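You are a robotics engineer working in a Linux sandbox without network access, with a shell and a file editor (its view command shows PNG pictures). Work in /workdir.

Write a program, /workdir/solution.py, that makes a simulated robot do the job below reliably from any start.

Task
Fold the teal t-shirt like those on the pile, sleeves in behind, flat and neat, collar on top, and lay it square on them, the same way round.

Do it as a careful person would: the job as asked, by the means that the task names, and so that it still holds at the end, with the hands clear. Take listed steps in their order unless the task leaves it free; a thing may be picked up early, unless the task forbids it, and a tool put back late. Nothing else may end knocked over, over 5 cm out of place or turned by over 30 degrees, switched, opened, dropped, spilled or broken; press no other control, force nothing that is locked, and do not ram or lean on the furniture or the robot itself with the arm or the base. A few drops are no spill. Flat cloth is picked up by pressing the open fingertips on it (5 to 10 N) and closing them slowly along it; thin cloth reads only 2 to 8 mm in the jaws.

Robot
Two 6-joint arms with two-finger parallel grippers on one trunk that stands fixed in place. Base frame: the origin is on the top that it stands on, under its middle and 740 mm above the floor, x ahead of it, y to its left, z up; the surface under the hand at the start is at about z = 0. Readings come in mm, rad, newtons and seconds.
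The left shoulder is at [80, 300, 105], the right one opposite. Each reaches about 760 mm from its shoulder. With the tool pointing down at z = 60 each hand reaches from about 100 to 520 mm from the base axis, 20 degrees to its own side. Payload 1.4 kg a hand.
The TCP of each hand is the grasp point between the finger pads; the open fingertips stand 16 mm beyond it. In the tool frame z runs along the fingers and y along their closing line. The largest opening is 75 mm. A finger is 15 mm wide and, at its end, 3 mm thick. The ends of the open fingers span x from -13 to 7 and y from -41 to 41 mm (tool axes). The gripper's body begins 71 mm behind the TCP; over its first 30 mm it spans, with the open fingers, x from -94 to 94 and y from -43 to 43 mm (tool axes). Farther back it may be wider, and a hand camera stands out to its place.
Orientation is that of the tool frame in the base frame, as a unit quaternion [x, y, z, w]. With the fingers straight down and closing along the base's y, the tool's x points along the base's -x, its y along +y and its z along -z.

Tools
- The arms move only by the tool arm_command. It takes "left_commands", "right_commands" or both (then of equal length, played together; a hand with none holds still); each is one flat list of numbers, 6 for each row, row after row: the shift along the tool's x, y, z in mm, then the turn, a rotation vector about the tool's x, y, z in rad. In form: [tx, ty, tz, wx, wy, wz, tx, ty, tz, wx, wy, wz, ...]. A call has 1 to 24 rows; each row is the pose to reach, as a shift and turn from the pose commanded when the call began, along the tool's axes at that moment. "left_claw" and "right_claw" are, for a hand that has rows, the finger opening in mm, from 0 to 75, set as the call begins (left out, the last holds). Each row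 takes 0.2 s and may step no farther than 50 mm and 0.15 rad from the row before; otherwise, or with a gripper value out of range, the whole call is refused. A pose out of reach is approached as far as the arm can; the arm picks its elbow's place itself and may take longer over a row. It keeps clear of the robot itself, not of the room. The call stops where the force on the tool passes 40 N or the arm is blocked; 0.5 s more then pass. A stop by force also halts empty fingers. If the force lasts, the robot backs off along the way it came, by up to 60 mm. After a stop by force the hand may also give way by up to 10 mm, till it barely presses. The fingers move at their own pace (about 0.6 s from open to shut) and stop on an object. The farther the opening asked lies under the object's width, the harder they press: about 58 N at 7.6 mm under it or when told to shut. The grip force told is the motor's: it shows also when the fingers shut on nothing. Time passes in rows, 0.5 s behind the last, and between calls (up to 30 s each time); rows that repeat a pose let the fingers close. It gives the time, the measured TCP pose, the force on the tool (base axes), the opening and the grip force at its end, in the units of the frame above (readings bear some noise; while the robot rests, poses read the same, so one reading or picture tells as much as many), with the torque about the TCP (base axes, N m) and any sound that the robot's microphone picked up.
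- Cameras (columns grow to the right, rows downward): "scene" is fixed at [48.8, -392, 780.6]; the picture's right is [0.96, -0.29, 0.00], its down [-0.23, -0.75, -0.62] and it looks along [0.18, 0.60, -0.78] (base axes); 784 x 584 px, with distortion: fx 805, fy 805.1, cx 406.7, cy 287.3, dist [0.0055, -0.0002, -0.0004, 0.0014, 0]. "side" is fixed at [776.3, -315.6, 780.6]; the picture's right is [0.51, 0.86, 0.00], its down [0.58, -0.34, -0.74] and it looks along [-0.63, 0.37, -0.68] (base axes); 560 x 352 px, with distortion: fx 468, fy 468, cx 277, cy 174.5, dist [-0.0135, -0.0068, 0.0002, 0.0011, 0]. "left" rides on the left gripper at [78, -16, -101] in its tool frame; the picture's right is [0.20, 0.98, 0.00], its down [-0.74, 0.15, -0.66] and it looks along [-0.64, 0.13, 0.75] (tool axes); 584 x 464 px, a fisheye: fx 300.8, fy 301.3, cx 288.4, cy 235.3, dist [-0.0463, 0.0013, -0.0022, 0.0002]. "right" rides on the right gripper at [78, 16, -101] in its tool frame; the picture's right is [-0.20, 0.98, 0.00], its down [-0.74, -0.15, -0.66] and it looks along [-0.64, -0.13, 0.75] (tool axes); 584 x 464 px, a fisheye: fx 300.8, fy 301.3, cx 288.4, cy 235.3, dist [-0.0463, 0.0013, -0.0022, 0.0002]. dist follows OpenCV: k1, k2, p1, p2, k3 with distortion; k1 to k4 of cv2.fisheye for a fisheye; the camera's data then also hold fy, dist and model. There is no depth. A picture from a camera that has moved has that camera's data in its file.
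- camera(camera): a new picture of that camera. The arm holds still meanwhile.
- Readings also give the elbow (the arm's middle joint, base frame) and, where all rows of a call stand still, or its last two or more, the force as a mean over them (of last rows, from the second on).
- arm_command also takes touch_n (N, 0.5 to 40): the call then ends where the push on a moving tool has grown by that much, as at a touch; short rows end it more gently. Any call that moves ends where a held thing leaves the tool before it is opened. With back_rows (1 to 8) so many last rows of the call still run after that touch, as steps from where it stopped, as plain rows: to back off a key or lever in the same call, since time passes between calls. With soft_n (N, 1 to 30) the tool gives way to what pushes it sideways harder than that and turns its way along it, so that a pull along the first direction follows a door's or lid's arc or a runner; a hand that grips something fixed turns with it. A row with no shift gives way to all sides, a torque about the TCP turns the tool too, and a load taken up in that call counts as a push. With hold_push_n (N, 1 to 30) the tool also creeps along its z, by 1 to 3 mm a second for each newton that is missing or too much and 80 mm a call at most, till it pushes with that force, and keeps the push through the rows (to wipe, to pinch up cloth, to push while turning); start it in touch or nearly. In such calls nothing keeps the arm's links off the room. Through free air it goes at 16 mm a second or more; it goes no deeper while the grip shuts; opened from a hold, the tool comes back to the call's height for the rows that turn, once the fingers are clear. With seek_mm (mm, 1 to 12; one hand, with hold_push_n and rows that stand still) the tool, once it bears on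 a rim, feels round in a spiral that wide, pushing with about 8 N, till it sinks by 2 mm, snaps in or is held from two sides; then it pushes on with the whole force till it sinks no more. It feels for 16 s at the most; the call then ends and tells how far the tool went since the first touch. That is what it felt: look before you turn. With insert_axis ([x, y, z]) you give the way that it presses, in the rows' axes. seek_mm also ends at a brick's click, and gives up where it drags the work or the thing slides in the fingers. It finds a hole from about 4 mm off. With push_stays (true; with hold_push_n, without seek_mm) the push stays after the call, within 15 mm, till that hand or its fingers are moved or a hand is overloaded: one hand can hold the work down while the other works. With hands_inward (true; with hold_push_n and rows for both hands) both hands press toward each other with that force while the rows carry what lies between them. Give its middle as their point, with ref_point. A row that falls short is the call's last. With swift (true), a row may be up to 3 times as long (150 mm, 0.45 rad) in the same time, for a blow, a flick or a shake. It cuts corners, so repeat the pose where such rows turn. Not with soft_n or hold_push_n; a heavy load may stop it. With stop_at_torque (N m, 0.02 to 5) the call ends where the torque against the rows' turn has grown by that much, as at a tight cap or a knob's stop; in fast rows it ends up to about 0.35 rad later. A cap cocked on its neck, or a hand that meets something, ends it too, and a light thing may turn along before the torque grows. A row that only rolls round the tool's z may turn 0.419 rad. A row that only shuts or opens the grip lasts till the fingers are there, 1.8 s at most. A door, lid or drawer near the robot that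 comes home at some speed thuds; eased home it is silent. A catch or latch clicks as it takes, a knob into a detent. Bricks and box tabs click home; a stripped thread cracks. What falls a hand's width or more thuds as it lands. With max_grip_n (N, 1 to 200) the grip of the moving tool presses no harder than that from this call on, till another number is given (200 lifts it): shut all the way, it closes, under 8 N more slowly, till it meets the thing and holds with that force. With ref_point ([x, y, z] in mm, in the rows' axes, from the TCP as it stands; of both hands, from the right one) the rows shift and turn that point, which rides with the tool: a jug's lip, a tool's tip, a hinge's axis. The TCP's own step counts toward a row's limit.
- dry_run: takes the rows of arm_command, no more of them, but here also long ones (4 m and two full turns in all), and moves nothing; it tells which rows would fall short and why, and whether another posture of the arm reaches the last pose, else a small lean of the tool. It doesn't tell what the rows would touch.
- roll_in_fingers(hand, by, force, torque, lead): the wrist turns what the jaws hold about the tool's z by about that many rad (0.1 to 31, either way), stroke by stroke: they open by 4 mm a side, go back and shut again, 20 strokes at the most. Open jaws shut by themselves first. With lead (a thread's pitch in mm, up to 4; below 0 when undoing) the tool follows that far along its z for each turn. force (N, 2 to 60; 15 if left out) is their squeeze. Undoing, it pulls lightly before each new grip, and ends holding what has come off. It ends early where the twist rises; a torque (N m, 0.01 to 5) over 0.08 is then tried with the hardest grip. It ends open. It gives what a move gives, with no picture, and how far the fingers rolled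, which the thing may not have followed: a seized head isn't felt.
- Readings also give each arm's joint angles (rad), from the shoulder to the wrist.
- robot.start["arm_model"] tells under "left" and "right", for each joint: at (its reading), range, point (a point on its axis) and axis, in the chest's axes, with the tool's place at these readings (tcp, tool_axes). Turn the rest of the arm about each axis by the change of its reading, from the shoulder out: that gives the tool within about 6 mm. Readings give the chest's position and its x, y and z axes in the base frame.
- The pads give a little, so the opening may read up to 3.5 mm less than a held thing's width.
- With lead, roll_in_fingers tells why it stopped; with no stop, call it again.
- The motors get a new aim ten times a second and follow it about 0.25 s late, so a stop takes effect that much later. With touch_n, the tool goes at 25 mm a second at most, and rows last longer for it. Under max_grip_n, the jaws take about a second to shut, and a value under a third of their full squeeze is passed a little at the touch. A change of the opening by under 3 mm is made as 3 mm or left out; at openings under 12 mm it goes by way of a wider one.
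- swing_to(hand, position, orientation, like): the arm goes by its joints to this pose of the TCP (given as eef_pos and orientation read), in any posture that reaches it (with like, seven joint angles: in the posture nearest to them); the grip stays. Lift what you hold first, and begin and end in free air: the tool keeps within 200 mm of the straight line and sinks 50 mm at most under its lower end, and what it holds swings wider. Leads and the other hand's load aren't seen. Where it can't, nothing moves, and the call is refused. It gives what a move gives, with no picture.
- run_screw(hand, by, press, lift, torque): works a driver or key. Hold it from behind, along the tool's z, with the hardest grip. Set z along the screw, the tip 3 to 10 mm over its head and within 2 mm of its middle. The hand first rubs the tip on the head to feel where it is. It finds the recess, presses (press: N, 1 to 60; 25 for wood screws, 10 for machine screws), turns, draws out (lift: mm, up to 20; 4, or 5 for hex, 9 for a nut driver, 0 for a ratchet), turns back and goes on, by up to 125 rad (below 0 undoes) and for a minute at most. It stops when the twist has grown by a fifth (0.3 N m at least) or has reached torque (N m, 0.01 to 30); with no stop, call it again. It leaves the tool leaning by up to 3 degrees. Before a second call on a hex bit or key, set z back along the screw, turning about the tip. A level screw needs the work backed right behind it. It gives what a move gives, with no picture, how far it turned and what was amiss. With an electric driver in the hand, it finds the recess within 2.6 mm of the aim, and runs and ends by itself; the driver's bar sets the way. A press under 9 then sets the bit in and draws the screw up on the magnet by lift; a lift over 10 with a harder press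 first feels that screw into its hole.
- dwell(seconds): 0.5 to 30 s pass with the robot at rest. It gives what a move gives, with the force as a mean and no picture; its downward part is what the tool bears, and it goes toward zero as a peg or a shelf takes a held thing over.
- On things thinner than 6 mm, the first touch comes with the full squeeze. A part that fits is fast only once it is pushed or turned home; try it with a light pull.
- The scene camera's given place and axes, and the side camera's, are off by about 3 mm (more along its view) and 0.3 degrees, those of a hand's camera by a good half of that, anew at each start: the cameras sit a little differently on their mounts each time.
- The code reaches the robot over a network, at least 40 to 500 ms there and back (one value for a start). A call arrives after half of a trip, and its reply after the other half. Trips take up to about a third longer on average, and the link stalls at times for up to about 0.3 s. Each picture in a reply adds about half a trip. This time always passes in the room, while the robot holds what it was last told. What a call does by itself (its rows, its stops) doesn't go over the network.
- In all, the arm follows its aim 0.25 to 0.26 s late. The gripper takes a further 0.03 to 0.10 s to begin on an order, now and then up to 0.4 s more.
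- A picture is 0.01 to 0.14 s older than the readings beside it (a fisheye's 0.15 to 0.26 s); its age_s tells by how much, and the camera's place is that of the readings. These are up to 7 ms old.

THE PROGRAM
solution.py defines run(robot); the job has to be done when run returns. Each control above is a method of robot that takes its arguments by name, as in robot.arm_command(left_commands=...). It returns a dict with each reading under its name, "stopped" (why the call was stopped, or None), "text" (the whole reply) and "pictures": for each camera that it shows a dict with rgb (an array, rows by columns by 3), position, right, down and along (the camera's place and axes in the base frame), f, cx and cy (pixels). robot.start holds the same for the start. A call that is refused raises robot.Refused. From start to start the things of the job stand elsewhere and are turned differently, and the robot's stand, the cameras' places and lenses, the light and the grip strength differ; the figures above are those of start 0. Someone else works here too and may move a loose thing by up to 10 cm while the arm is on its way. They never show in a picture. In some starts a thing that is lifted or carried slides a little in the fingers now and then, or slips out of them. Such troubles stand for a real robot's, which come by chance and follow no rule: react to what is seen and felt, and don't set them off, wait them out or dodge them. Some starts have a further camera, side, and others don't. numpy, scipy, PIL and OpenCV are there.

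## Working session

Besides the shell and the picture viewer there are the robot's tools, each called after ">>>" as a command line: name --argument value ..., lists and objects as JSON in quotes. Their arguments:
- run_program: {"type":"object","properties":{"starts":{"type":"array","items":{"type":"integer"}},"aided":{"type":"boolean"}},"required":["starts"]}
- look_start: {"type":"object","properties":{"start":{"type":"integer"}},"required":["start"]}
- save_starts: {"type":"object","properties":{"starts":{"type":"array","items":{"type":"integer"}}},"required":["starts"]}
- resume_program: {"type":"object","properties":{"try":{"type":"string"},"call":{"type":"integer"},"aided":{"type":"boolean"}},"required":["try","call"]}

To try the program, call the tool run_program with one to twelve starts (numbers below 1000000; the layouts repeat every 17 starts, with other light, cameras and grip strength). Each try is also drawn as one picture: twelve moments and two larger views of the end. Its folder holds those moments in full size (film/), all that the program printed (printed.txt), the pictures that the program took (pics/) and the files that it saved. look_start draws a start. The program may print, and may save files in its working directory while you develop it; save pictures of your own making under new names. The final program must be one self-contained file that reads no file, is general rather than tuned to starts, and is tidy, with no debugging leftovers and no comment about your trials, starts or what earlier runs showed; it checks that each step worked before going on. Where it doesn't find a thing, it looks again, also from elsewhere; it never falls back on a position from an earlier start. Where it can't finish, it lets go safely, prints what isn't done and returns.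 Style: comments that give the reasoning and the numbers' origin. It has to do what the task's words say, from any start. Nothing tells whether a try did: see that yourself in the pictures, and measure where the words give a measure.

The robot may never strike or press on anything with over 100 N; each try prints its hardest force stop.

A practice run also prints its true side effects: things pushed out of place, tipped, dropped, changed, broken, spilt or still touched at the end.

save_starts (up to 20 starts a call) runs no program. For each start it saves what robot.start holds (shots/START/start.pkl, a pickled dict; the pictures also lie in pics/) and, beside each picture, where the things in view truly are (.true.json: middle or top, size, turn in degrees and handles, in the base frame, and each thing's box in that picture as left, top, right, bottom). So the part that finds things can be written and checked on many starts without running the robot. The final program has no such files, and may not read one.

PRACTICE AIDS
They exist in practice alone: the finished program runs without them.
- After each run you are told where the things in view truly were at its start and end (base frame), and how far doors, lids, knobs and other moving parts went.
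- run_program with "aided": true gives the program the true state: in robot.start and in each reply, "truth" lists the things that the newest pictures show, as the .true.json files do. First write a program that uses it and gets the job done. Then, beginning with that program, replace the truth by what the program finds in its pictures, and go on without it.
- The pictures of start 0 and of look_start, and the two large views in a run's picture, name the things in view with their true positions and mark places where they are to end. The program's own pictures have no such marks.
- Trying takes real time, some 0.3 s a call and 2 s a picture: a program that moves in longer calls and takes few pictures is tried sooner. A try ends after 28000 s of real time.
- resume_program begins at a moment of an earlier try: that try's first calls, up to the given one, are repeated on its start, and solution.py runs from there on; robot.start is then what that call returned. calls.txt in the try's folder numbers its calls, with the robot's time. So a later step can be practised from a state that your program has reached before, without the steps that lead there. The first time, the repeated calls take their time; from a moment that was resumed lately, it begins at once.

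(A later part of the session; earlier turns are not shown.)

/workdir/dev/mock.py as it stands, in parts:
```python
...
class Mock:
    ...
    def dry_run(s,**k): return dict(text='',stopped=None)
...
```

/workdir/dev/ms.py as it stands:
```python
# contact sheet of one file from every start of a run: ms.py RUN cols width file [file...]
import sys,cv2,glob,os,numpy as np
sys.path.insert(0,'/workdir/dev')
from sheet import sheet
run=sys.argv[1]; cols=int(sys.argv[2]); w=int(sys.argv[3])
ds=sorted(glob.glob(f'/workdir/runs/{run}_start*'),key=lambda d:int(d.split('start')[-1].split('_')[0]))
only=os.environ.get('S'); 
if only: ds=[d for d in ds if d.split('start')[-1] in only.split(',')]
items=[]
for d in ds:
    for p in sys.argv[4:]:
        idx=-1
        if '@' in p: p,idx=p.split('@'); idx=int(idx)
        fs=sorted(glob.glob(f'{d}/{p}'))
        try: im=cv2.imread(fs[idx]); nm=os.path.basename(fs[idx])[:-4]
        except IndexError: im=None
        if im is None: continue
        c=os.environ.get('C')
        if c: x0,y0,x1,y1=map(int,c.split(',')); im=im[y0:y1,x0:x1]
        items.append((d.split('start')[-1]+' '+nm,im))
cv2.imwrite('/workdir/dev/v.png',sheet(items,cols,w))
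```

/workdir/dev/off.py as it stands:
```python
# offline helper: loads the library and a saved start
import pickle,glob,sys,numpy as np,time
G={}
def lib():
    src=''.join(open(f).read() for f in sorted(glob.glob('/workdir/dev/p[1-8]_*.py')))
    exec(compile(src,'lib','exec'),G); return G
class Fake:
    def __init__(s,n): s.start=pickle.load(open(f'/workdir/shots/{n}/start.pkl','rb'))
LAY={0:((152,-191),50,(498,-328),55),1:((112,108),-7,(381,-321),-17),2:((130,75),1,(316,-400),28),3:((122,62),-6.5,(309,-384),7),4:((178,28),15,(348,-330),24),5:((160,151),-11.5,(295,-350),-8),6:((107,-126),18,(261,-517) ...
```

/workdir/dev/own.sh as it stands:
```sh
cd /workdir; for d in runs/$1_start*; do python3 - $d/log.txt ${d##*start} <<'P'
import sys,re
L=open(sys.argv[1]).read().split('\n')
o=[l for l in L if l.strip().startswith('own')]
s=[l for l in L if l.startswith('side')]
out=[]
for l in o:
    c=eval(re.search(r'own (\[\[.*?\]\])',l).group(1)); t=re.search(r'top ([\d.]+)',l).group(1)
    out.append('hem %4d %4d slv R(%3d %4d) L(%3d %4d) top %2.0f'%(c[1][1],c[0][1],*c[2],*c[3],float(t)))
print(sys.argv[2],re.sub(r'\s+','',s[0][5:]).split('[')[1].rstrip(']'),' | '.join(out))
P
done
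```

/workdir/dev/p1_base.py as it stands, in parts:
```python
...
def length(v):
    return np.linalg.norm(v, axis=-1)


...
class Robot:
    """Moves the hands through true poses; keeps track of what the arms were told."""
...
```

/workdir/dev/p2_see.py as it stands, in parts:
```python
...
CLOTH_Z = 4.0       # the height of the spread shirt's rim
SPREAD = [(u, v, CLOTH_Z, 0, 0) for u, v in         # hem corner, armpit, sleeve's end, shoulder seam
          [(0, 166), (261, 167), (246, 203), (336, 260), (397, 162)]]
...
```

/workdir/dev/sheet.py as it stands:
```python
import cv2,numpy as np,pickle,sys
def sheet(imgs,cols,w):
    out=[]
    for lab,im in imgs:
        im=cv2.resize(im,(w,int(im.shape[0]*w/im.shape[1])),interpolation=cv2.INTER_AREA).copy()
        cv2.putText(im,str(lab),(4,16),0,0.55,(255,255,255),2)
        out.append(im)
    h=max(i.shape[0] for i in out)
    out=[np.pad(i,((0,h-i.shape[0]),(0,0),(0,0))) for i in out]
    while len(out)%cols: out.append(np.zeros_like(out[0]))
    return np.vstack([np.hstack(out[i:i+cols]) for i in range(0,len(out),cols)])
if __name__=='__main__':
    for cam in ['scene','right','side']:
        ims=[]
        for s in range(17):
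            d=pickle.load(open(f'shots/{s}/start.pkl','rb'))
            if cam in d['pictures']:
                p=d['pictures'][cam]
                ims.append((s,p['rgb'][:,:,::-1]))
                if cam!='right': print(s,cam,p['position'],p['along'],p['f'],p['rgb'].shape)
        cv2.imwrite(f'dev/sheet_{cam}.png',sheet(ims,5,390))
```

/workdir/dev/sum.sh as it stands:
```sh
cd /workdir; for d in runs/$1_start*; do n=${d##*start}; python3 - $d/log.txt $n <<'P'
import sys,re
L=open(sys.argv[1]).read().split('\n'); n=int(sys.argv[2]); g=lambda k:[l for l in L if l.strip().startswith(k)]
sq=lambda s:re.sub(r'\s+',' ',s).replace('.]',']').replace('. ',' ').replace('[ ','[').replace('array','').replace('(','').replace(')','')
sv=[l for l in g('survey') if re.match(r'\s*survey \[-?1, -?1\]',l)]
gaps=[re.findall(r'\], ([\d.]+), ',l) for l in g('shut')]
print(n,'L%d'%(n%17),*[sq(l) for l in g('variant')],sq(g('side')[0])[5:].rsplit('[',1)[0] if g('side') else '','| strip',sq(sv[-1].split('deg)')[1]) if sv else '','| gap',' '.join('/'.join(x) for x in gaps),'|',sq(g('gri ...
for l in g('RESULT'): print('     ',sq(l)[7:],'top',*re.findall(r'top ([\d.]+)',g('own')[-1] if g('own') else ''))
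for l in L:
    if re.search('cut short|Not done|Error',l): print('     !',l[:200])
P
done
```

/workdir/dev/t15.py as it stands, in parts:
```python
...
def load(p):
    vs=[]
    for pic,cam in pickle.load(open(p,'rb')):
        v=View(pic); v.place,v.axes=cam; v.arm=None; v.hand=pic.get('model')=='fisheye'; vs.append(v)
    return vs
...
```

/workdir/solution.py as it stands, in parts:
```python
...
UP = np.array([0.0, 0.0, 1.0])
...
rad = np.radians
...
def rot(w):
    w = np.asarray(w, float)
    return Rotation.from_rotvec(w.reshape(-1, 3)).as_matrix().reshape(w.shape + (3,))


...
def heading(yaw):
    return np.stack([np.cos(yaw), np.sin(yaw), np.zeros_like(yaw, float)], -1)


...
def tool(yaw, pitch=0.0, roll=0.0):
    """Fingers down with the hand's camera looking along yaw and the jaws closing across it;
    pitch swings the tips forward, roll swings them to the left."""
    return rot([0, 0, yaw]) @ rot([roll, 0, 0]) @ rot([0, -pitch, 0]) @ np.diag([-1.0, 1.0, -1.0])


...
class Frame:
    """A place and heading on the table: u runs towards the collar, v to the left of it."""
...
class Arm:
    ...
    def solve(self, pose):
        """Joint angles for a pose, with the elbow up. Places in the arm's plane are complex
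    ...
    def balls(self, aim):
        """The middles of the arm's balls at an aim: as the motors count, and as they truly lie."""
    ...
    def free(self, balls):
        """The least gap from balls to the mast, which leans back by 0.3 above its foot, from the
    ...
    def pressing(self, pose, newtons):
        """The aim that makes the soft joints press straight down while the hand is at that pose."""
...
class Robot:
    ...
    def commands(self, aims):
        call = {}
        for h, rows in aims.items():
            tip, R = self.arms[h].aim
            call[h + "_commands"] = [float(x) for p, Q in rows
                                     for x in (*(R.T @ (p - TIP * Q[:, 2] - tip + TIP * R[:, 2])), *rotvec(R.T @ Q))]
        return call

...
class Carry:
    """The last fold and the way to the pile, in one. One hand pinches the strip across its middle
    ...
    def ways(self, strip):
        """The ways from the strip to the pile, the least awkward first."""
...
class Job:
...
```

```bash
cd /workdir/dev; sh sum.sh 037; sh own.sh 037; tail -22 ../runs/037_start843/log.txt | cut -c1-220; python3 ms.py 037 4 400 end.png
```

```text
816 L0 variant 0 -1 [0 0] 0.0  | strip  85.785736 83.3 [[-62., -91], [63., 92]] | gap 4.4/3.3 4.4/4.1 6.7 |  flip -1 pitch 6 0 10 30 60 50 30 40 40
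      [-112.5 -97 ] [121.8 73.7] near [[-105.0, -78.0], [-107.0, 73.0]] turn -3.7 match 81.0 out 1 104.6 top 91.0
823 L7 variant 0 -1 [0 0] 0.0  | strip  79.57746 85.4 [[-67., -92], [67., 92]] | gap 4.7/3.9 3.4/3.9 5.7 |  flip -1 pitch 12 10 20 40 50 40 20 40 40
      [-125 -102.6] [109.4 96.8] near [[-102.0, -68.0], [-111.0, 75.0]] turn 0.5 match 83.6 out 0 95.0 top 82.0
831 L15 variant 0 -1 [60 -150] 20.0  | strip  61.70544 85.3 [[-56., -88], [56., 82]] | gap 4.3/3.6 2.4/3.1 9.4 |  flip -1 pitch -18 0 10 20 60 50 40 10 0
      [-125.3 -85.1] [109.9 94.3] near [[-102.0, -68.0], [-109.0, 67.0]] turn 2.9 match 83.0 out 0 137.9 top 88.0
     ! cut short: None ['left hand out of reach, approached as far as the arm can: row 3 (row 3: the arm would meet the other arm; short by 15.0 mm and 0.0 rad)']
834 L1 variant 1 -1 [0 -90] 5.0  | strip  86.36437 87.3 [[-72., -94], [69., 83]] | gap 3.6/3.6 3.3/3.9 8.1 |  flip 1 pitch 6 0 20 50 40 30 20 40 40
      [-116.9 -86 ] [109.5 98.7] near [[-105.0, -79.0], [-105.0, 73.0]] turn 2.2 match 84.7 out 0 117.4 top 80.0
843 L10 variant 1 -1 [0 0] 0.0  | strip  74.54371 82.9 [[-65., -84], [65., 87]] | gap 3.2/3.2 4.6/4.1 | 
     ! Not done: 2 of 2 sides are folded, and the shirt is not on the pile (the hands can't reach the places to pinch)
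845 L12 variant 1 -1 [0 0] 0.0  | strip  73.186455 86.5 [[-59., -86], [59., 83]] | gap 4.3/3.7 4.3/3.1 7.1 |  flip -1 pitch 6 0 20 30 50 40 20 40 40
      [-121.5 -96.5] [117.9 75.6] near [[-118.0, -83.0], [-112.0, 72.0]] turn -0.4 match 84.7 out 0 100.1 top 90.0
852 L2 variant 2 -1 [-0 -120] 15.0  | strip  82.04518 86.5 [[-70., -95], [67., 91]] | gap 3.5/3.3 3.3/2.9 6.8 |  flip -1 pitch 0 0 20 30 40 30 20 40 40
      [-122.7 -98.4] [108.2 106.5] near [[-107.0, -77.0], [-102.0, 78.0]] turn 2.8 match 84.0 out 0 118.1 top 79.0
861 L11 variant 2 -1 [0 -30] 5.0  | strip  78.29558 85.7 [[-62., -90], [63., 91]] | gap 4.1/3.4 3.7/4.2 6.6 |  flip -1 pitch 0 10 20 40 40 30 20 30 20
      [-114.8 -95.3] [120.8 105.9] near [[-115.0, -79.0], [-108.0, 72.0]] turn 4.1 match 83.4 out 0 135.7 top 80.0
864 L14 variant 2 -1 [-0 -120] 5.0  | strip  78.258865 88.1 [[-62., -99], [58., 88]] | gap 3.0/3.6 4.0/4.0 6.6 |  flip 1 pitch 6 0 30 60 30 30 20 40 30
      [-115.9 -94.6] [108.5 92.1] near [[-101.0, -77.0], [-102.0, 72.0]] turn -2.8 match 76.9 out 0 110.4 top 84.0
870 L3 variant 3 -1 [0 -120] 20.0  | strip  83.19251 85.8 [[-72., -94], [72., 90]] | gap 2.9/2.6 3.8/3.5 8.4 |  flip -1 pitch 0 0 20 30 40 30 20 30 20
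      [-121.1 -100 ] [115.5 92.4] near [[-109.0, -72.0], [-115.0, 79.0]] turn -3.0 match 84.0 out 0 110.9 top 81.0
872 L5 variant 3 -1 [-0 -150] 0.0  | strip  78.96741 84.4 [[-68., -90], [68., 87]] | gap 4.0/3.7 2.8/3.1 6.2 |  flip 1 pitch 6 0 30 50 30 30 20 30 20
      [-113.8 -96.6] [117.8 82.4] near [[-103.0, -77.0], [-109.0, 70.0]] turn -4.6 match 80.5 out 0 113.2 top 89.0
880 L13 variant 3 -1 [-0 -120] 5.0  | strip  90.73038 87.3 [[-67., -93], [68., 87]] | gap 4.1/3.6 3.4/3.8 6.7 |  flip -1 pitch 12 10 20 40 70 60 30 40 40
      [-120.4 -89 ] [117.1 91.7] near [[-107.0, -74.0], [-116.0, 81.0]] turn -1.5 match 82.0 out 3 105.7 top 91.0
816 0.0.]0.0 hem   34  160 slv R(365   42) L(349  248) top 21 | hem   21   -8 slv R(363   32) L(380  -41) top 27 | hem    8  -27 slv R( 57   36) L( 67  -50) top 91
823 0.0.]0.0 hem   25  160 slv R(374   64) L(348  252) top 21 | hem   15   -8 slv R(372   64) L(372  -51) top 26 | hem   -3   -8 slv R( 79   47) L( 52  -51) top 82
831 60.-150.]20.0 hem   22  167 slv R(373    5) L(347  252) top 20 | hem   33    4 slv R(380   17) L(374  -37) top 37 | hem    4  -19 slv R( 55   43) L( 64  -49) top 88
834 0.-90.]5.0 hem   -3  158 slv R(370   49) L(344  244) top 19 | hem   -6   -6 slv R(373   55) L(375  -18) top 28 | hem    1   -2 slv R( 52   49) L( 59  -29) top 80
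843 0.0.]0.0 hem   24  165 slv R(369   63) L(345  252) top 21 | hem    7   -3 slv R(369   68) L(372  -24) top 25
845 0.0.]0.0 hem   19  159 slv R(361   58) L(343  252) top 24 | hem   10  -14 slv R(363   61) L(364  -28) top 33 | hem  -17  -12 slv R( 71   50) L( 56  -40) top 90
852 -0.-120.]15.0 hem    3  164 slv R(366   50) L(346  246) top 24 | hem   -3  -10 slv R(371   43) L(380  -37) top 25 | hem  -19   -2 slv R( 64   28) L( 63  -35) top 79
861 0.-30.]5.0 hem   32  165 slv R(369   64) L(343  252) top 22 | hem   12   25 slv R(379   64) L(376  -30) top 30 | hem   -9    2 slv R( 58   48) L( 68  -36) top 80
864 -0.-120.]5.0 hem   23  166 slv R(373   50) L(347  253) top 20 | hem   13    2 slv R(379   44) L(365  -32) top 29 | hem    5   -5 slv R( 60   37) L( 44  -31) top 84
870 0.-120.]20.0 hem   -6  155 slv R(369   51) L(341  247) top 21 | hem   -9   31 slv R(371   51) L(380  -33) top 25 | hem  -18    8 slv R( 75   27) L( 63  -40) top 81
872 -0.-150.]0.0 hem   20  170 slv R(375   59) L(351  256) top 20 | hem   10   14 slv R(374   63) L(380  -25) top 29 | hem   10   17 slv R( 48   41) L( 65  -34) top 89
880 -0.-120.]5.0 hem   17  166 slv R(360   63) L(349  255) top 20 | hem    4   14 slv R(352   17) L(373   19) top 34 | hem    8   14 slv R( 61   15) L( 69   14) top 91
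   hov [[-3, 165], [-3, -168], [344, -253], [343, 251]] z [2, 2, 3, 3] neck [432  -1] top 8.0 pile [  96. -412.] None [229.  -1.]
   shut [('right', [1.0, 1.0, 2.0], 3.2, 8.8), ('left', [1.0, -3.0, 2.0], 3.2, 9.0)]
   down [('right', [4.0, 6.0, 2.0], 3.2), ('left', [2.0, 3.0, 5.0], 3.2)] 35.0
  survey [-1] (118, -45, 13.0 deg) 80.45238 88.2 [array([-52., -92.])]
  survey [] (94, 56, 11.0 deg) 35.370556 40.0 []
   own [[-1, 165], [14, 24], [369, 63], [345, 252]] z [2, 1, 9, 3] neck [429   4] top 21.0 pile [  85. -384.] None [233.  41.]
side 1 [0. 0.] 0.0 [81.  92.1] 45.5
 plan True [('right', 3, [149.0, 45.0, 3.0], 15, 0), ('left', 13, [473.0, 131.0, 3.0], 15, 10)]
  hover 3.0 86.5 1500 [1.1 1.9] -0.2
   hov [[-1, 165], [14, 24], [369, 63], [345, 252]] z [2, 1, 9, 3] neck [429   4] top 21.0 pile  None [233.  41.]
   shut [('right', [-0.0, 1.0, 4.0], 4.6, 9.2), ('left', [-3.0, -1.0, -1.0], 4.1, 7.8)]
   down [('right', [4.0, -3.0, 2.0], 4.6), ('left', [-0.0, -1.0, 2.0], 3.8)] 66.4
  survey [-1, 1] (113, -31, 13.1 deg) 74.54371 82.9 [array([-65., -84.]), array([65., 87.])]
  survey [-1] (130, -79, 18.4 deg) 12.940049 45.6 [array([-23., -73.])]
   own [[12, -3], [21, 7], [369, 68], [372, -24]] z [6, 1, 1, 5] neck [431   1] top 25.0 pile [  86. -398.] None [240.   4.]
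  pile (290, -394, -27.4 deg) 74.36432 96.5 [31.7 19.8]
carry (113, -31, 13.3 deg) 86.2
 plan True [('right', 11, [315.0, 12.0, 4.0], 103, 6)]
 plan True [('right', 11, [315.0, 10.0, 5.0], 103, 0)]
 plan True [('right', 20, [314.0, 15.0, 4.0], 103, 12)]
 plan True [('right', 33, [314.0, 17.0, 3.0], 103, 18)]
Not done: 2 of 2 sides are folded, and the shirt is not on the pile (the hands can't reach the places to pinch)
```

View /workdir/dev/v.png

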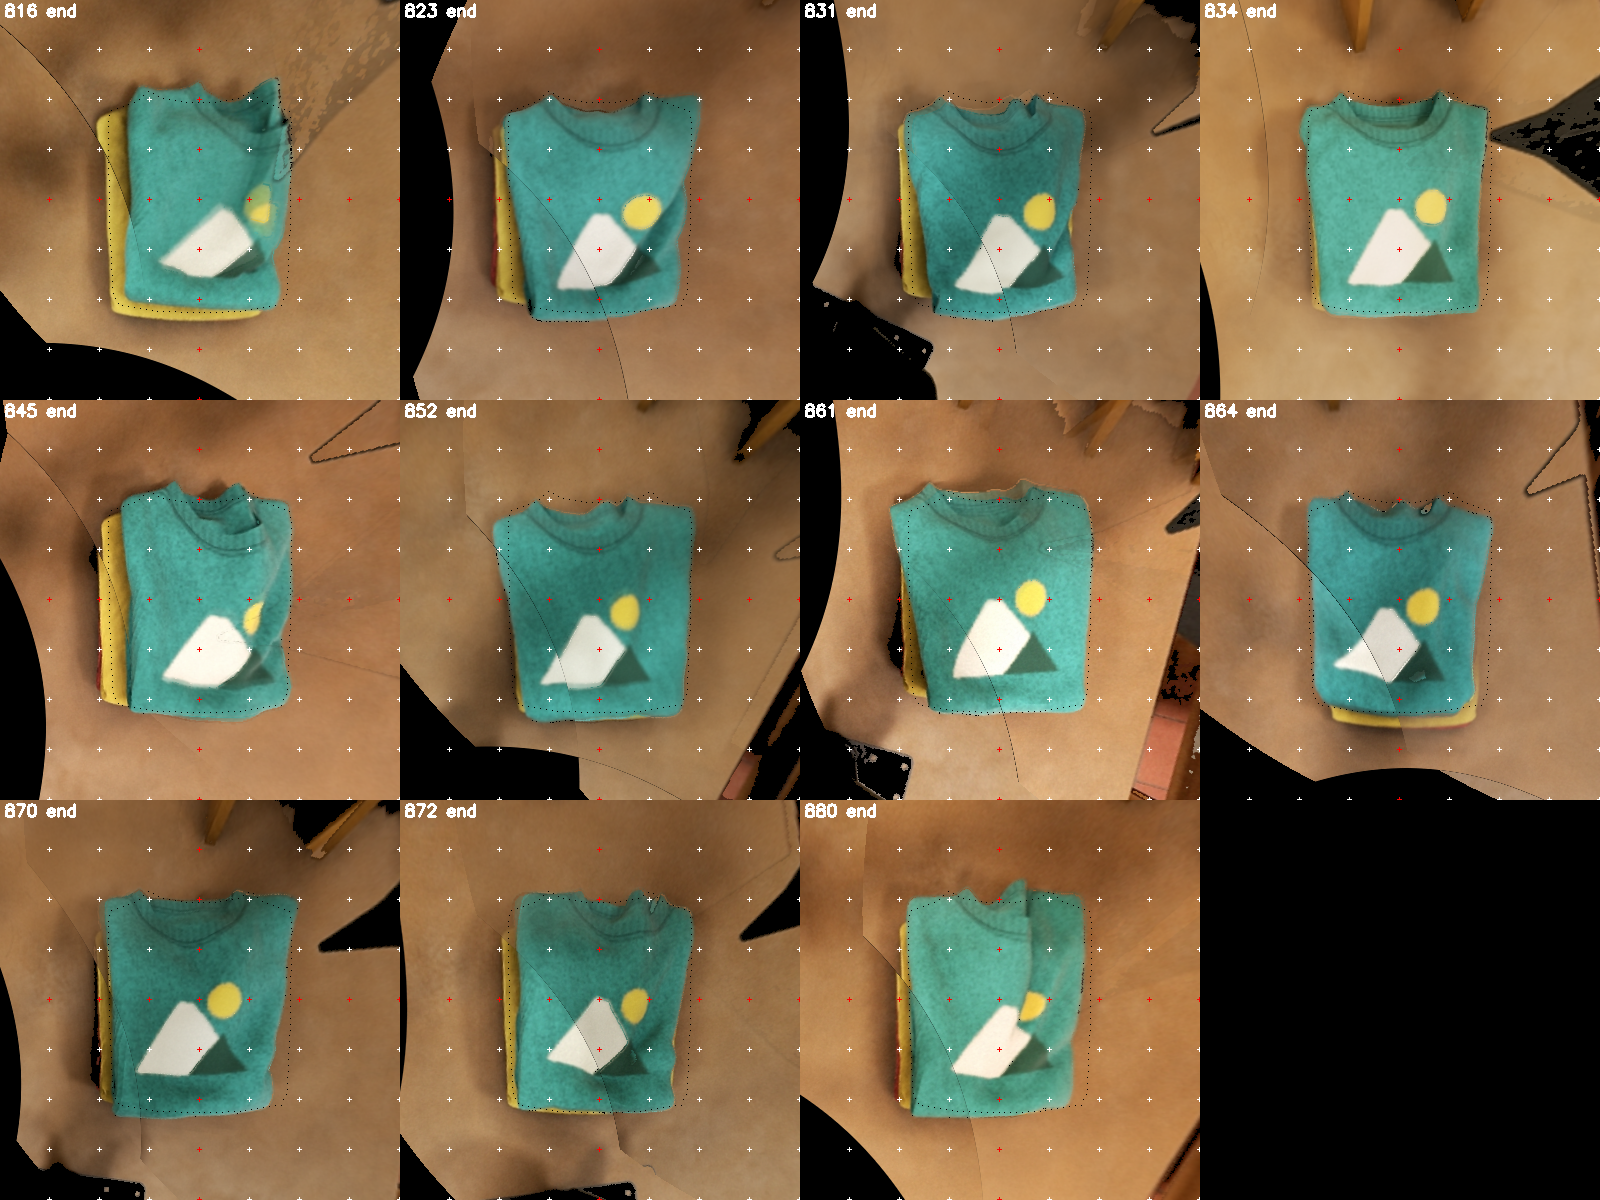

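```bash
cd /workdir/dev; C=130,30,430,530 python3 ms.py 037 6 260 a1.png; cp v.png v1.png; python3 t23.py 037 0; cat t23.py; grep -n "dry_run" -A3 ../runs/037_start843/calls.txt | cut -c1-300 | tail -20
```

```text
import pickle,glob,sys,cv2,numpy as np
from sheet import sheet
items=[]
for d in sorted(glob.glob('/workdir/runs/%s_start*'%sys.argv[1])):
    try: V=pickle.load(open(d+'/over.pkl','rb'))
    except: continue
    im=V[int(sys.argv[2])][0]['rgb'][...,::-1]
    items.append((d[-3:],im.copy()))
cv2.imwrite('v.png',sheet(items,4,400))
15:15 23.0 s dry_run
16-16 23.3 s camera
17-17 23.8 s camera
18-18 24.3 s camera
--
30:30 50.8 s dry_run
31-31 51.1 s camera
32-32 51.7 s camera
33-33 52.2 s camera
--
50:50 94.2 s dry_run
51-51 95.4 s arm_command
52:52 95.8 s dry_run
53-53 97.1 s arm_command
54:54 97.5 s dry_run
55-55 98.5 s arm_command
56:56 98.9 s dry_run
57-57 102.6 s arm_command
```

View /workdir/dev/v1.png

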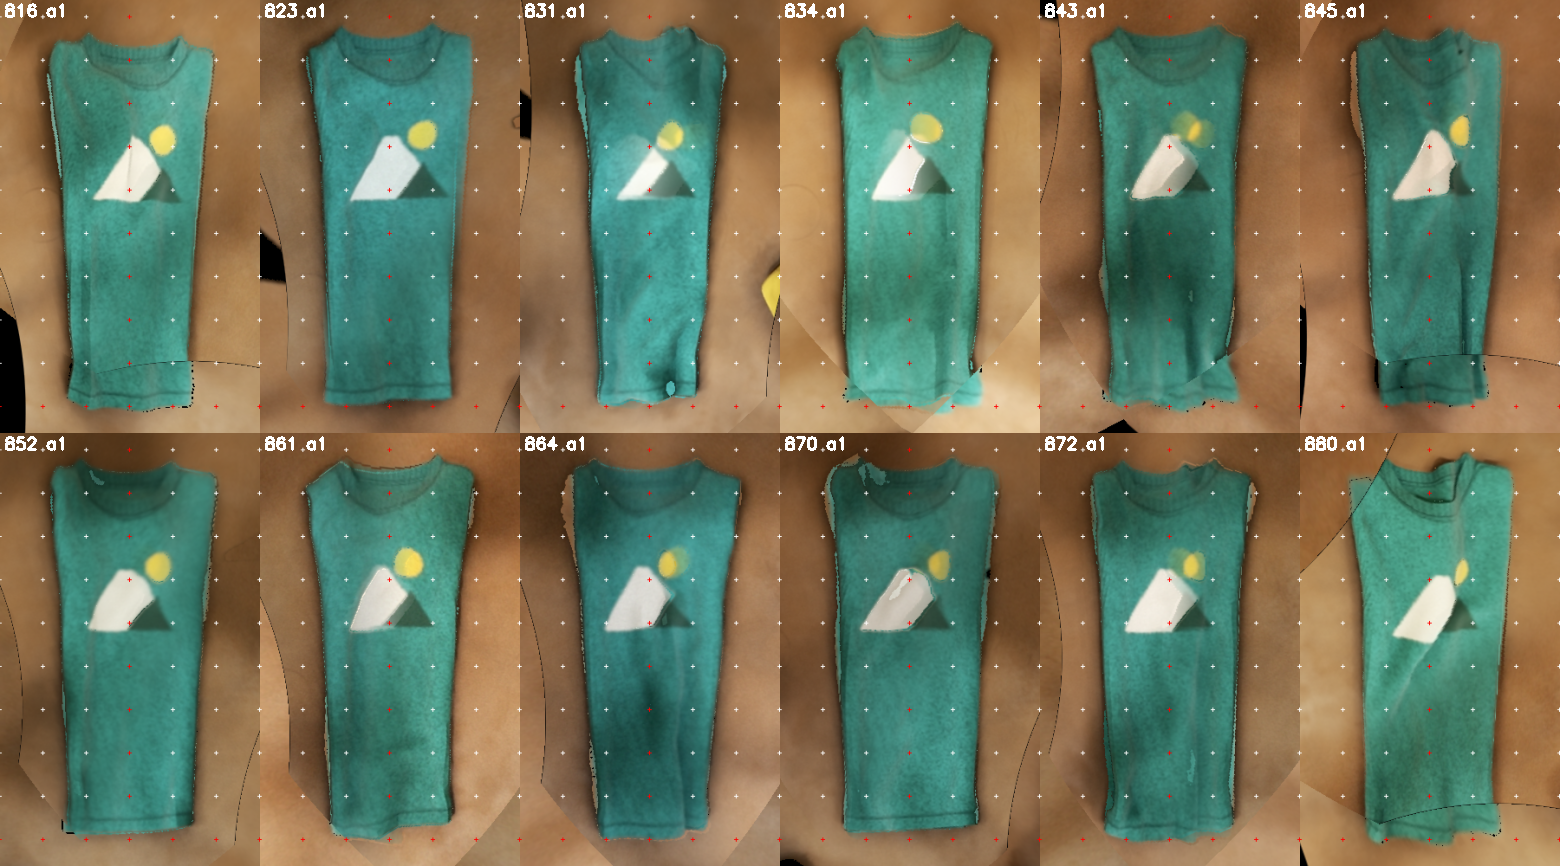

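View /workdir/dev/v.png

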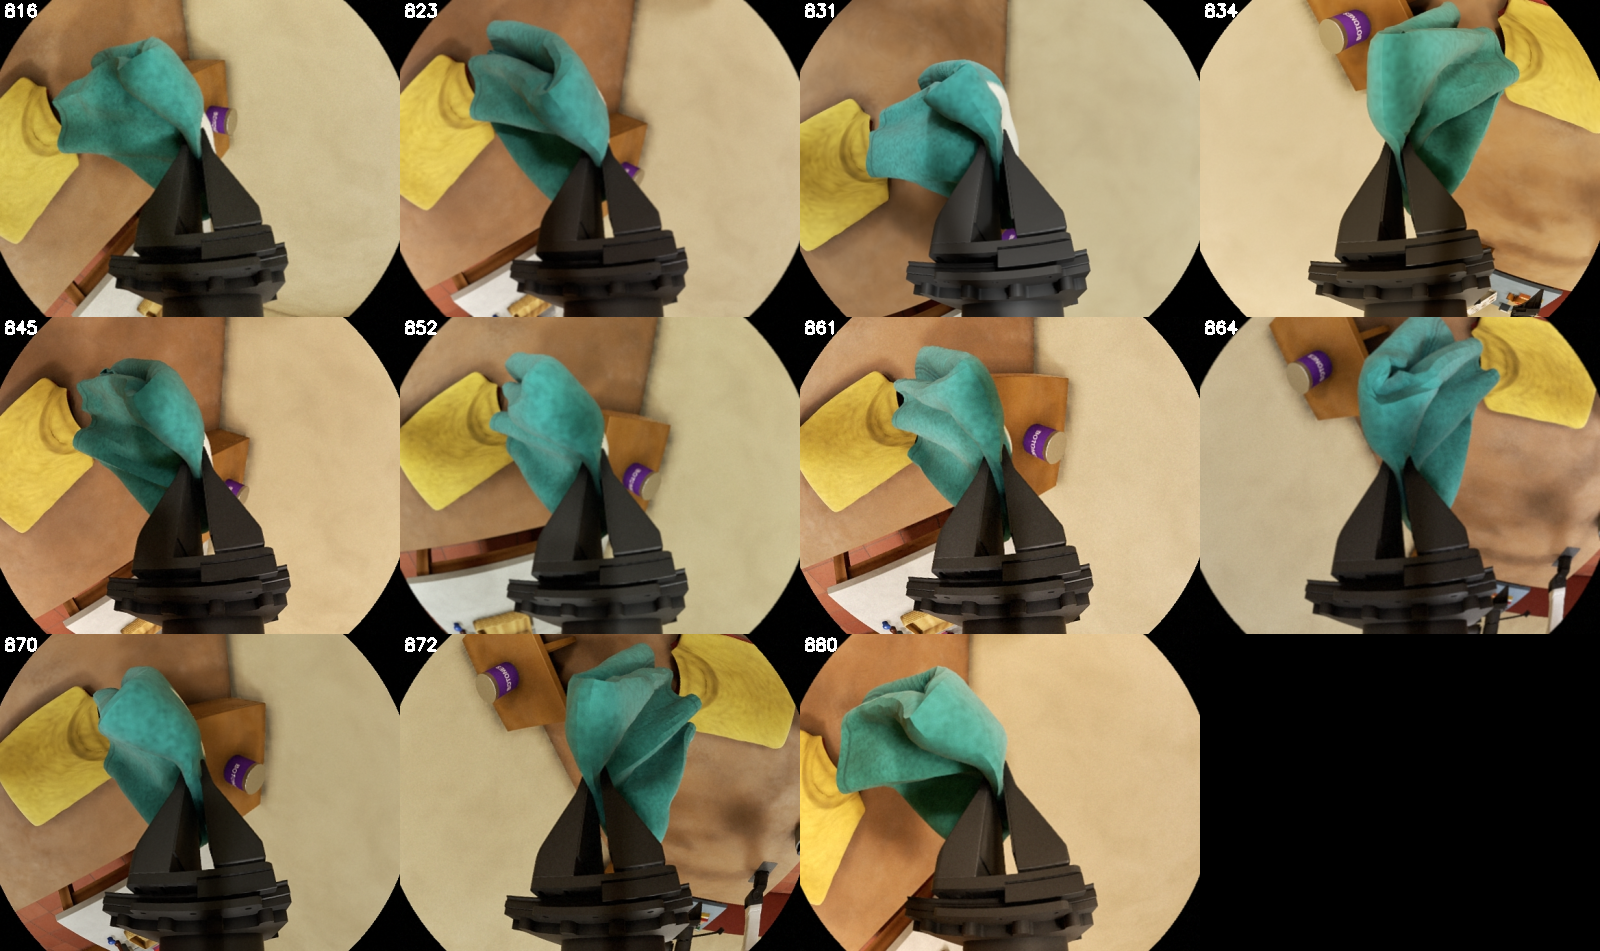

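```bash
cd /workdir; ls runs/037_start843 runs/037_start843/* | head -60; sed -n 40,60p runs/037_start843/calls.txt; cat dev/rmock.py; cat dev/t27.py; cat dev/t20.py
```

```text
runs/037_start843/a0.pkl
runs/037_start843/a0.png
runs/037_start843/a1.pkl
runs/037_start843/a1.png
runs/037_start843/calls.txt
runs/037_start843/film.png
runs/037_start843/first.pkl
runs/037_start843/hover0.pkl
runs/037_start843/hover1.pkl
runs/037_start843/log.txt
runs/037_start843/printed.txt
runs/037_start843/solution.py

runs/037_start843:
a0.pkl
a0.png
a1.pkl
a1.png
calls.txt
film
film.png
first.pkl
hover0.pkl
hover1.pkl
log.txt
pics
printed.txt
solution.py

runs/037_start843/film:
00_0s.png
01_6s.png
02_23s.png
03_24s.png
04_38s.png
05_46s.png
06_52s.png
07_61s.png
08_73s.png
09_84s.png
10_99s.png
11_103s.png

runs/037_start843/pics:
000_left.json
000_left.png
000_right.json
000_right.png
000_scene.json
000_scene.png
000_side.json
000_side.png
002_left.json
002_left.png
003_right.json
003_right.png
006_left.json
006_left.png
007_right.json
007_right.png
40 72.9 s arm_command
41 73.3 s camera
42 77.0 s arm_command
43 77.3 s camera
44 84.0 s arm_command
45 84.2 s camera
46 86.2 s arm_command
47 86.5 s camera
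48 92.8 s arm_command
49 93.9 s arm_command
50 94.2 s dry_run
51 95.4 s arm_command
52 95.8 s dry_run
53 97.1 s arm_command
54 97.5 s dry_run
55 98.5 s arm_command
56 98.9 s dry_run
57 102.6 s arm_command
import os,sys,pickle,numpy as np
sys.path.insert(0,'/workdir/dev')
from mock import *
src=open('/workdir/solution.py').read()
for n in map(int,sys.argv[2:]):
    d=f'/tmp/{sys.argv[1]}_start{n}'; os.makedirs(d,exist_ok=True); os.chdir(d)
    G={}; exec(compile(src,'solution.py','exec'),G); m=Mock(n,G); patch(G,n); m.start['clock']=0; G['run'](m); sys.stdout.flush(); sys.stdout=sys.__stdout__
    print(open('log.txt').read(),m.clock)
import sys,re,glob,numpy as np
from off import lib
G=lib(); Frame=G['Frame']
num=lambda s:[float(x) for x in re.findall(r'-?\d+\.?\d*',s)]
for run in sys.argv[1:]:
  for d in sorted(glob.glob(f'/workdir/runs/{run}_start*')):
    L=[l.strip() for l in open(d+'/log.txt')]; n=int(d.split('start')[-1])
    try:
        s1=[l for l in L if re.match(r'survey \[-?1\] ',l)][0]; s2=[l for l in L if re.match(r'survey \[-?1, -?1\]',l)][0]
    except IndexError: continue
    a=num(s1); b=num(s2); side=a[0]; f1=Frame(a[1:3],np.radians(a[3])); f2=Frame(b[2:4],np.radians(b[4]))
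    sd=[l for l in L if l.startswith('side')]; p1=num(sd[0])[4:6]; p2=num(sd[1])[4:6]
    w1=np.array(a[6:8])*side
    e=lambda v:np.array([f1.local(f2.at(u,x))[1] for u,x in zip((0,424),v)])
    first=e(b[7:9])*side; second=-e(b[9:11])*side
    line=lambda p:np.interp([0,424],[50-335,385+335],[2*p[0]-p[1],2*p[1]-p[0]])
    nk=[num(re.search(r'neck (\[.*?\])',l).group(1)) for l in L if l.startswith('own')]
    pl=[l for l in L if l.startswith('plan')][1]; dn=[l for l in L if l.startswith('down')][1]
    print(n,'L%2d'%(n%17),'first-pinch',(w1-line(p1)).round(),'first moved',(first-w1).round(),'second-pinch',(second-line(p2)).round(),'neck',nk[0],nk[1],re.findall(r"'(\w)\w+', \d+, \[.*?\], (-?\d+), (\d+)",pl))
from off import *
globals().update(lib())
for n in map(int,sys.argv[1:]):
    L=LAY[n]; bot=Robot(Fake(n)); A=bot.arms; f=Frame(L[0],rad(L[1])); pile=Frame(L[2],rad(L[3]))
    t0=time.time(); C=Carry(A["right"],pile)
    try: s,g=first_fold(A,f,pile,C)
    except GiveUp: g=None
    t=time.time()-t0
    if g is None: print(n,'none',t); continue
    w=next(C.ways(g)); c=[[round(x.cost) for x in next(side_folds(A,*k))] for k in ((FIRST_SIDE,f,s,g),(SECOND_SIDE,g,-s,g))]
    print(n,'side',s,'shift',(f.local(g.at(217,0))-[217,0]).round(),'turn %.0f'%np.degrees(g.yaw-f.yaw),g,c,'carry %.0f flip %d pitch %.0f'%(w.cost,w.grip//11*2-1,C.PITCHES[w.grip]),'least %.0f t %.1f'%(C.costs.min(),t))
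```

```bash
cd /workdir; cat dev/p[1-8]_*.py > solution.py; cat >> solution.py <<'E'
def run(robot):
    job=Job(robot); arm=job.arms['right']; bot=job.bot
    for err in (np.zeros(12),):
      for pile in (Frame((290,-394),rad(-27.4)),Frame((280,-400),rad(-27.4)),Frame((300,-390),rad(-27.4))):
        strip=Frame((113,-31),rad(13.3))
        for w in islice(Carry(arm,pile).ways(strip),2):
            rows={'right':[arm.pressing(w.poses[0],10),*map(arm.for_motors,w.poses[::len(w.poses)//23+1])]}
            t=robot.dry_run(**bot.commands(rows))['text']
            print(pile,w.grip,w.info,len(w.poses),t)
            if 'fall short' in t:
                for i,r in enumerate(rows['right']): print(i+1,r[0].round(),np.degrees(arm.solve(r)).round(),arm.free(arm.balls(r)).round())
                break
E
```

```text
(no output)
```

>>> resume_program --try "037_start843" --call 49 --aided true

```text
start 843: the program ran to its end; ended at 97 s after 4 calls; force stops 0; side effects: none; picture: runs/038_start843/film.png
truly, at the start (base frame, mm): teal t-shirt middle [335.0, 29.0, 2.0], its own corners (two of the hem, then the upper outer ends) [[75.0, 146.0, 2.0], [141.0, -180.0, 2.0], [498.0, -195.0, 3.0], [397.0, 299.0, 3.0]], the middle of its top edge [534.0, 70.0, 2.0], 100% lying open; folded yellow t-shirt middle [287.0, -400.0, 31.0], turned -118.0 degrees; folded red t-shirt middle [291.0, -407.0, 10.0], turned -120.0 degrees; starch tin middle [620.0, 470.0, 159.0], turned -90.0 degrees; button tin middle [620.0, -510.0, 146.0], turned -90.0 degrees; soap tin middle [620.0, 600.0, 139.0], turned -90.0 degrees
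truly, at the end (base frame, mm): teal t-shirt middle [346.0, 27.0, 8.0], its own corners (two of the hem, then the upper outer ends) [[126.0, -32.0, 6.0], [132.0, -20.0, 1.0], [458.0, 118.0, 1.0], [481.0, 29.0, 5.0]], the middle of its top edge [533.0, 67.0, 2.0], 44% lying open; starch tin middle [620.0, 470.0, 159.0], turned -90.0 degrees; folded yellow t-shirt middle [287.0, -400.0, 31.0], turned -118.0 degrees; folded red t-shirt middle [291.0, -407.0, 10.0], turned -120.0 degrees; soap tin middle [620.0, 600.0, 139.0], turned -90.0 degrees
-64.] 180.0
14 [ 380. -366.  278.] [  2.  -7.  79.  77. 101. -71.] 197.0
15 [ 389. -424.  278.] [-10.  -2.  74.  77.  97. -77.] 210.0
16 [ 391. -452.  258.] [-15.  -1.  79.  73.  96. -79.] 215.0
17 [ 373. -443.  222.] [-14.  -6.  91.  67.  96. -78.] 206.0
18 [ 341. -426.  190.] [-13. -11. 101.  67.  96. -77.] 190.0
19 [ 309. -410.  158.] [-11. -16. 111.  66.  96. -75.] 159.0
20 [ 276. -392.  124.] [ -5. -32. 131.  56. 100. -70.] 115.0
21 [ 243. -375.   92.] [  7. -49. 147.  51. 109. -61.] 55.0
22 [ 209. -358.   61.] [ 15. -52. 151.  58. 110. -52.] 20.0
23 [ 189. -347.  121.] [ 27. -51. 137.  76. 114. -40.] 27.0
(280, -400, -27.4 deg) 16 [(10, 0), (30, 0), (40, 0), (30, 0), (20, 0), (20, 0), (40, 0), (30, 0)] 43 right hand would fall short: row 22, 23 (row 22: the arm would meet the robot's body; short by 10.0 mm and 0.017 rad; another posture of the arm reaches the last pose)
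1 [305.   7. -19.] [ 55.  41.  78.  64.  88. -48.] 181.0
2 [316.  12.   7.] [ 55.  38.  77.  64.  90. -48.] 181.0
3 [316.  12.  55.] [ 56.  34.  73.  70.  92. -47.] 170.0
4 [316.  12. 101.] [ 58.  29.  71.  73.  97. -45.] 162.0
5 [316.  12. 148.] [ 61.  22.  72.  72. 105. -44.] 158.0
6 [316.  13. 194.] [ 65.  17.  72.  71. 113. -43.] 157.0
7 [316.  13. 251.] [ 67.  17.  61.  77. 119. -42.] 158.0
8 [320. -16. 279.] [ 66.  14.  61.  80. 121. -42.] 155.0
9 [329. -75. 278.] [ 59.   5.  70.  79. 120. -43.] 147.0
10 [ 337. -133.  278.] [ 51.  -2.  77.  79. 117. -46.] 145.0
11 [ 346. -192.  278.] [ 41.  -7.  81.  79. 114. -50.] 150.0
12 [ 355. -252.  278.] [ 28. -10.  83.  78. 110. -57.] 161.0
13 [ 363. -311.  278.] [ 14. -11.  83.  77. 105. -65.] 179.0
14 [ 371. -371.  278.] [  0.  -8.  81.  77. 100. -72.] 196.0
15 [ 379. -430.  278.] [-11.  -3.  76.  77.  97. -78.] 209.0
16 [ 381. -458.  258.] [-17.   3.  72.  80.  94. -81.] 210.0
17 [ 363. -449.  222.] [-17.   0.  82.  78.  94. -80.] 200.0
18 [ 331. -432.  190.] [-15.  -9.  98.  72.  94. -79.] 187.0
19 [ 299. -416.  158.] [-13. -18. 112.  67.  95. -77.] 156.0
20 [ 266. -399.  124.] [ -8. -35. 132.  57.  99. -72.] 110.0
21 [ 233. -381.   92.] [  4. -52. 148.  53. 108. -64.] 51.0
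22 [ 199. -364.   62.] [ 13. -55. 152.  61. 109. -54.] 16.0
23 [ 179. -353.  121.] [ 26. -54. 137.  78. 114. -41.] 22.0
(300, -390, -27.4 deg) 16 [(10, 0), (30, 0), (40, 0), (30, 0), (30, 0), (20, 0), (40, 0), (30, 0)] 43 every row is in reach
(300, -390, -27.4 deg) 17 [(0, 0), (20, 0), (40, 0), (30, 0), (20, 0), (20, 0), (40, 0), (30, 0)] 43 every row is in reach
```

```bash
cd /workdir; cat dev/p[1-8]_*.py > solution.py; cat >> solution.py <<'E'
def run(robot):
    job=Job(robot); arm=job.arms['right']; bot=job.bot; rng=np.random.default_rng(1); out=[]
    while len(out)<500:
        az=rad(rng.uniform(-60,50)); r=rng.uniform(110,230); z=rng.uniform(40,140)
        p=arm.base+r*heading(az)+z*UP
        yaw=az+rad(rng.uniform(-40,40))
        R=rot(yaw*UP)@rot(-rad(rng.uniform(-15,55))*np.array([0,1.,0]))@tool(rad(rng.choice([-90,90,90,-90,0,45,-45])),rad(rng.uniform(-25,25)))
        q=arm.solve((p,R))
        if not ((q>arm.limits[:,0]+.03)&(q<arm.limits[:,1]-.03)).all(): continue
        f=arm.free(arm.balls((p,R))[:1])
        if not -15<f<60: continue
        mid=(p+60*heading(az)+50*UP,R)
        t=robot.dry_run(**bot.commands({'right':[mid,(p,R)]}))['text']
        out.append((p,R,f,t))
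    pickle.dump(out,open('own.pkl','wb')); print(np.degrees(arm.limits).round())
E
```

```text
(no output)
```

>>> run_program --starts '[10]' --aided true

```text
start 10: the program ran to its end; ended at 179 s after 500 calls; force stops 0; side effects: none; picture: runs/039_start10/film.png
truly, at the start (base frame, mm): teal t-shirt middle [335.0, 29.0, 2.0], its own corners (two of the hem, then the upper outer ends) [[75.0, 146.0, 2.0], [141.0, -180.0, 2.0], [498.0, -195.0, 3.0], [397.0, 299.0, 3.0]], the middle of its top edge [534.0, 70.0, 2.0], 100% lying open; folded yellow t-shirt middle [287.0, -400.0, 31.0], turned -118.0 degrees; folded red t-shirt middle [291.0, -407.0, 10.0], turned -120.0 degrees; starch tin middle [620.0, 470.0, 159.0], turned -90.0 degrees; button tin middle [620.0, -510.0, 146.0], turned -90.0 degrees; soap tin middle [620.0, 600.0, 139.0], turned -90.0 degrees
truly, at the end (base frame, mm): teal t-shirt middle [335.0, 29.0, 2.0], its own corners (two of the hem, then the upper outer ends) [[75.0, 146.0, 2.0], [141.0, -180.0, 2.0], [498.0, -195.0, 3.0], [397.0, 299.0, 3.0]], the middle of its top edge [534.0, 70.0, 2.0], 100% lying open; folded yellow t-shirt middle [287.0, -400.0, 31.0], turned -118.0 degrees; folded red t-shirt middle [291.0, -407.0, 10.0], turned -120.0 degrees; starch tin middle [620.0, 470.0, 159.0], turned -90.0 degrees; button tin middle [620.0, -510.0, 146.0], turned -90.0 degrees; soap tin middle [620.0, 600.0, 139.0], turned -90.0 degrees
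[[-148.  173.]
 [ -88.  118.]
 [   2.  175.]
 [ -88.   88.]
 [   2.  178.]
 [-118.  118.]]
```

```bash
cd /workdir/dev; cat > t28.py <<'E'
from off import *
import re,collections
globals().update(lib())
arm=Robot(Fake(10)).arms['right']
D=pickle.load(open('/workdir/runs/039_start10/own.pkl','rb'))
print(collections.Counter(re.sub(r'[\d.]+','#',t)[:130] for *_,t in D))
P=np.array([d[0] for d in D]); R=np.array([d[1] for d in D]); f=np.array([d[2] for d in D])
bad=np.array(['fall short' in d[3] for d in D]); sh=np.array([float((re.findall(r'short by ([\d.]+)',d[3]) or [0])[-1]) for d in D])
for lo in range(-15,60,5):
    m=(f>=lo)&(f<lo+5); print(lo,m.sum(),bad[m].sum(),sh[m&bad].round())
B=arm.balls((P,R))[:,0]
names=['foot','shoulder','up0','up1']
T=np.stack([length(B[:,-5:,:]-p)-arm.BALLS[-5:,3]-65 for p in (arm.base+45*UP,arm.points[1],B[:,:1],B[:,1:2])],1)
k=T.reshape(len(P),-1).argmin(1)
for j in np.unique(k):
    m=k==j; print(names[j//5],j%5,m.sum(),'bad max',f[m&bad].max().round() if (m&bad).any() else None,'good min',f[m&~bad].min().round() if (m&~bad).any() else None, (m&bad).sum())
pickle.dump((P,R,bad,sh,B),open('own.pkl','wb'))
E
python3 t28.py
```

```text
Counter({'every row is in reach': 376, "right hand would fall short: row # (row #: the arm would meet the robot's body; short by # mm and # rad; no clear posture reaches ": 75, 'right hand would fall short: row # (row #: joint # at its end (# is at the shoulder); short by # mm and # rad; another posture of ': 34, 'right hand would fall short: row #, # (row #: joint # at its end (# is at the shoulder); short by # mm and # rad; another posture ': 15})
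-15 26 9 [64. 33. 29. 37. 13. 49. 21. 48.  4.]
-10 23 9 [50. 33. 18. 24.  9. 57. 25. 23. 18.]
-5 31 13 [42. 13. 21. 31.  7. 31. 20. 33. 23. 61. 29. 29. 10.]
0 35 10 [32. 12. 21. 12. 31. 22. 21. 16. 18. 34.]
5 30 14 [10.  7. 21. 15. 36. 10. 22.  4.  6. 16. 14. 36. 22. 15.]
10 46 16 [12. 13. 11. 69. 16. 13. 10. 23. 84. 20.  7. 77. 14. 18. 61. 10.]
15 27 5 [99. 23. 17. 12.  7.]
20 37 7 [63. 47. 13.  4. 65. 67. 30.]
25 43 10 [90. 42. 24. 17. 17. 47. 15. 19. 29. 11.]
30 38 6 [39. 34. 70. 16. 12. 10.]
35 34 4 [10.  5. 62. 70.]
40 34 7 [152.  48.  39.  60. 113.  26.   8.]
45 39 6 [120.  43.  35.  10.  58.  21.]
50 30 4 [ 95. 120.  27.  13.]
55 27 4 [42. 38. 78. 81.]
foot 4 3 bad max 12.0 good min 52.0 2
shoulder 0 24 bad max 55.0 good min 24.0 14
shoulder 1 90 bad max 30.0 good min 14.0 30
shoulder 2 51 bad max 37.0 good min 4.0 16
shoulder 3 49 bad max 22.0 good min -11.0 16
shoulder 4 70 bad max -6.0 good min -14.0 3
up0 2 1 bad max None good min 52.0 0
up0 3 3 bad max 7.0 good min 22.0 2
up0 4 188 bad max 59.0 good min -14.0 24
up1 4 21 bad max 58.0 good min -1.0 17
```

```bash
cd /workdir/dev; cat >> t28.py <<'E'
print('----')
use=np.array(['at its end' not in d[3] for d in D])
P,R,bad,sh,B,f,k=[a[use] for a in (P,R,bad,sh,B,f,k)]
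for lo in range(-15,60,5):
    m=(f>=lo)&(f<lo+5); print(lo,m.sum(),bad[m].sum(),sh[m&bad].round())
from scipy.optimize import minimize
def gap(x):
    c=arm.base+[x[0],x[1],0]
    def cyl(b):
        return np.hypot(np.hypot(*(b-c)[...,:2].transpose(2,0,1)),np.maximum(b[...,2]-x[2],0))
    hand=B[:,-5:]; 
    return (cyl(hand)-x[3:8]).min(1)
def loss(x):
    g=gap(x); return np.sum(np.log1p(np.exp(np.where(bad,g,-g)/4)))+np.sum(x[:2]**2)/400
best=min((minimize(loss,np.r_[0,0,z,np.array([12,20,26,18,18])+70.],method='Powell') for z in (50,100,150)),key=lambda r:r.fun)
g=gap(best.x); print(best.x.round(),best.fun,'bad max',np.sort(g[bad])[-5:].round(),'good min',np.sort(g[~bad])[:5].round())
print(arm.points[1],arm.base)
# the present terms, per ball
for j in range(5):
    d=length(B[:,10+j]-arm.points[1]); print(j,'good min dist to shoulder',np.sort(d[~bad])[:4].round(), 'foot',np.sort(length(B[:,10+j]-arm.base-45*UP)[~bad])[:4].round())
E
python3 t28.py | sed -n '/----/,$p'
```

```text
----
-15 26 9 [64. 33. 29. 37. 13. 49. 21. 48.  4.]
-10 23 9 [50. 33. 18. 24.  9. 57. 25. 23. 18.]
-5 29 11 [42. 13. 21. 31.  7. 31. 20. 33. 23. 29. 29.]
0 35 10 [32. 12. 21. 12. 31. 22. 21. 16. 18. 34.]
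5 29 13 [10.  7. 21. 15. 10. 22.  4.  6. 16. 14. 36. 22. 15.]
10 42 12 [12. 13. 11. 69. 16. 13. 10. 23. 20. 14. 18. 10.]
15 26 4 [23. 17. 12.  7.]
20 33 3 [13.  4. 30.]
25 35 2 [15. 11.]
30 33 1 [16.]
35 31 1 [5.]
40 27 0 []
45 33 0 []
50 26 0 []
55 23 0 []
[  6.  -5.  93.  72. 117. 121.  91.  78.] 66.83764222018395 bad max [ 7. 12. 14. 16. 20.] good min [-12. -12. -12. -10.  -9.]
[  80.1 -299.6  104.9] [  60.1 -299.8    0. ]
0 good min dist to shoulder [101. 101. 102. 102.] foot [115. 121. 125. 128.]
1 good min dist to shoulder [88. 90. 96. 99.] foot [125. 130. 132. 137.]
2 good min dist to shoulder [ 95.  96. 103. 106.] foot [138. 141. 149. 153.]
3 good min dist to shoulder [72. 74. 75. 82.] foot [115. 122. 122. 127.]
4 good min dist to shoulder [69. 70. 71. 71.] foot [ 74.  87. 103. 104.]
```

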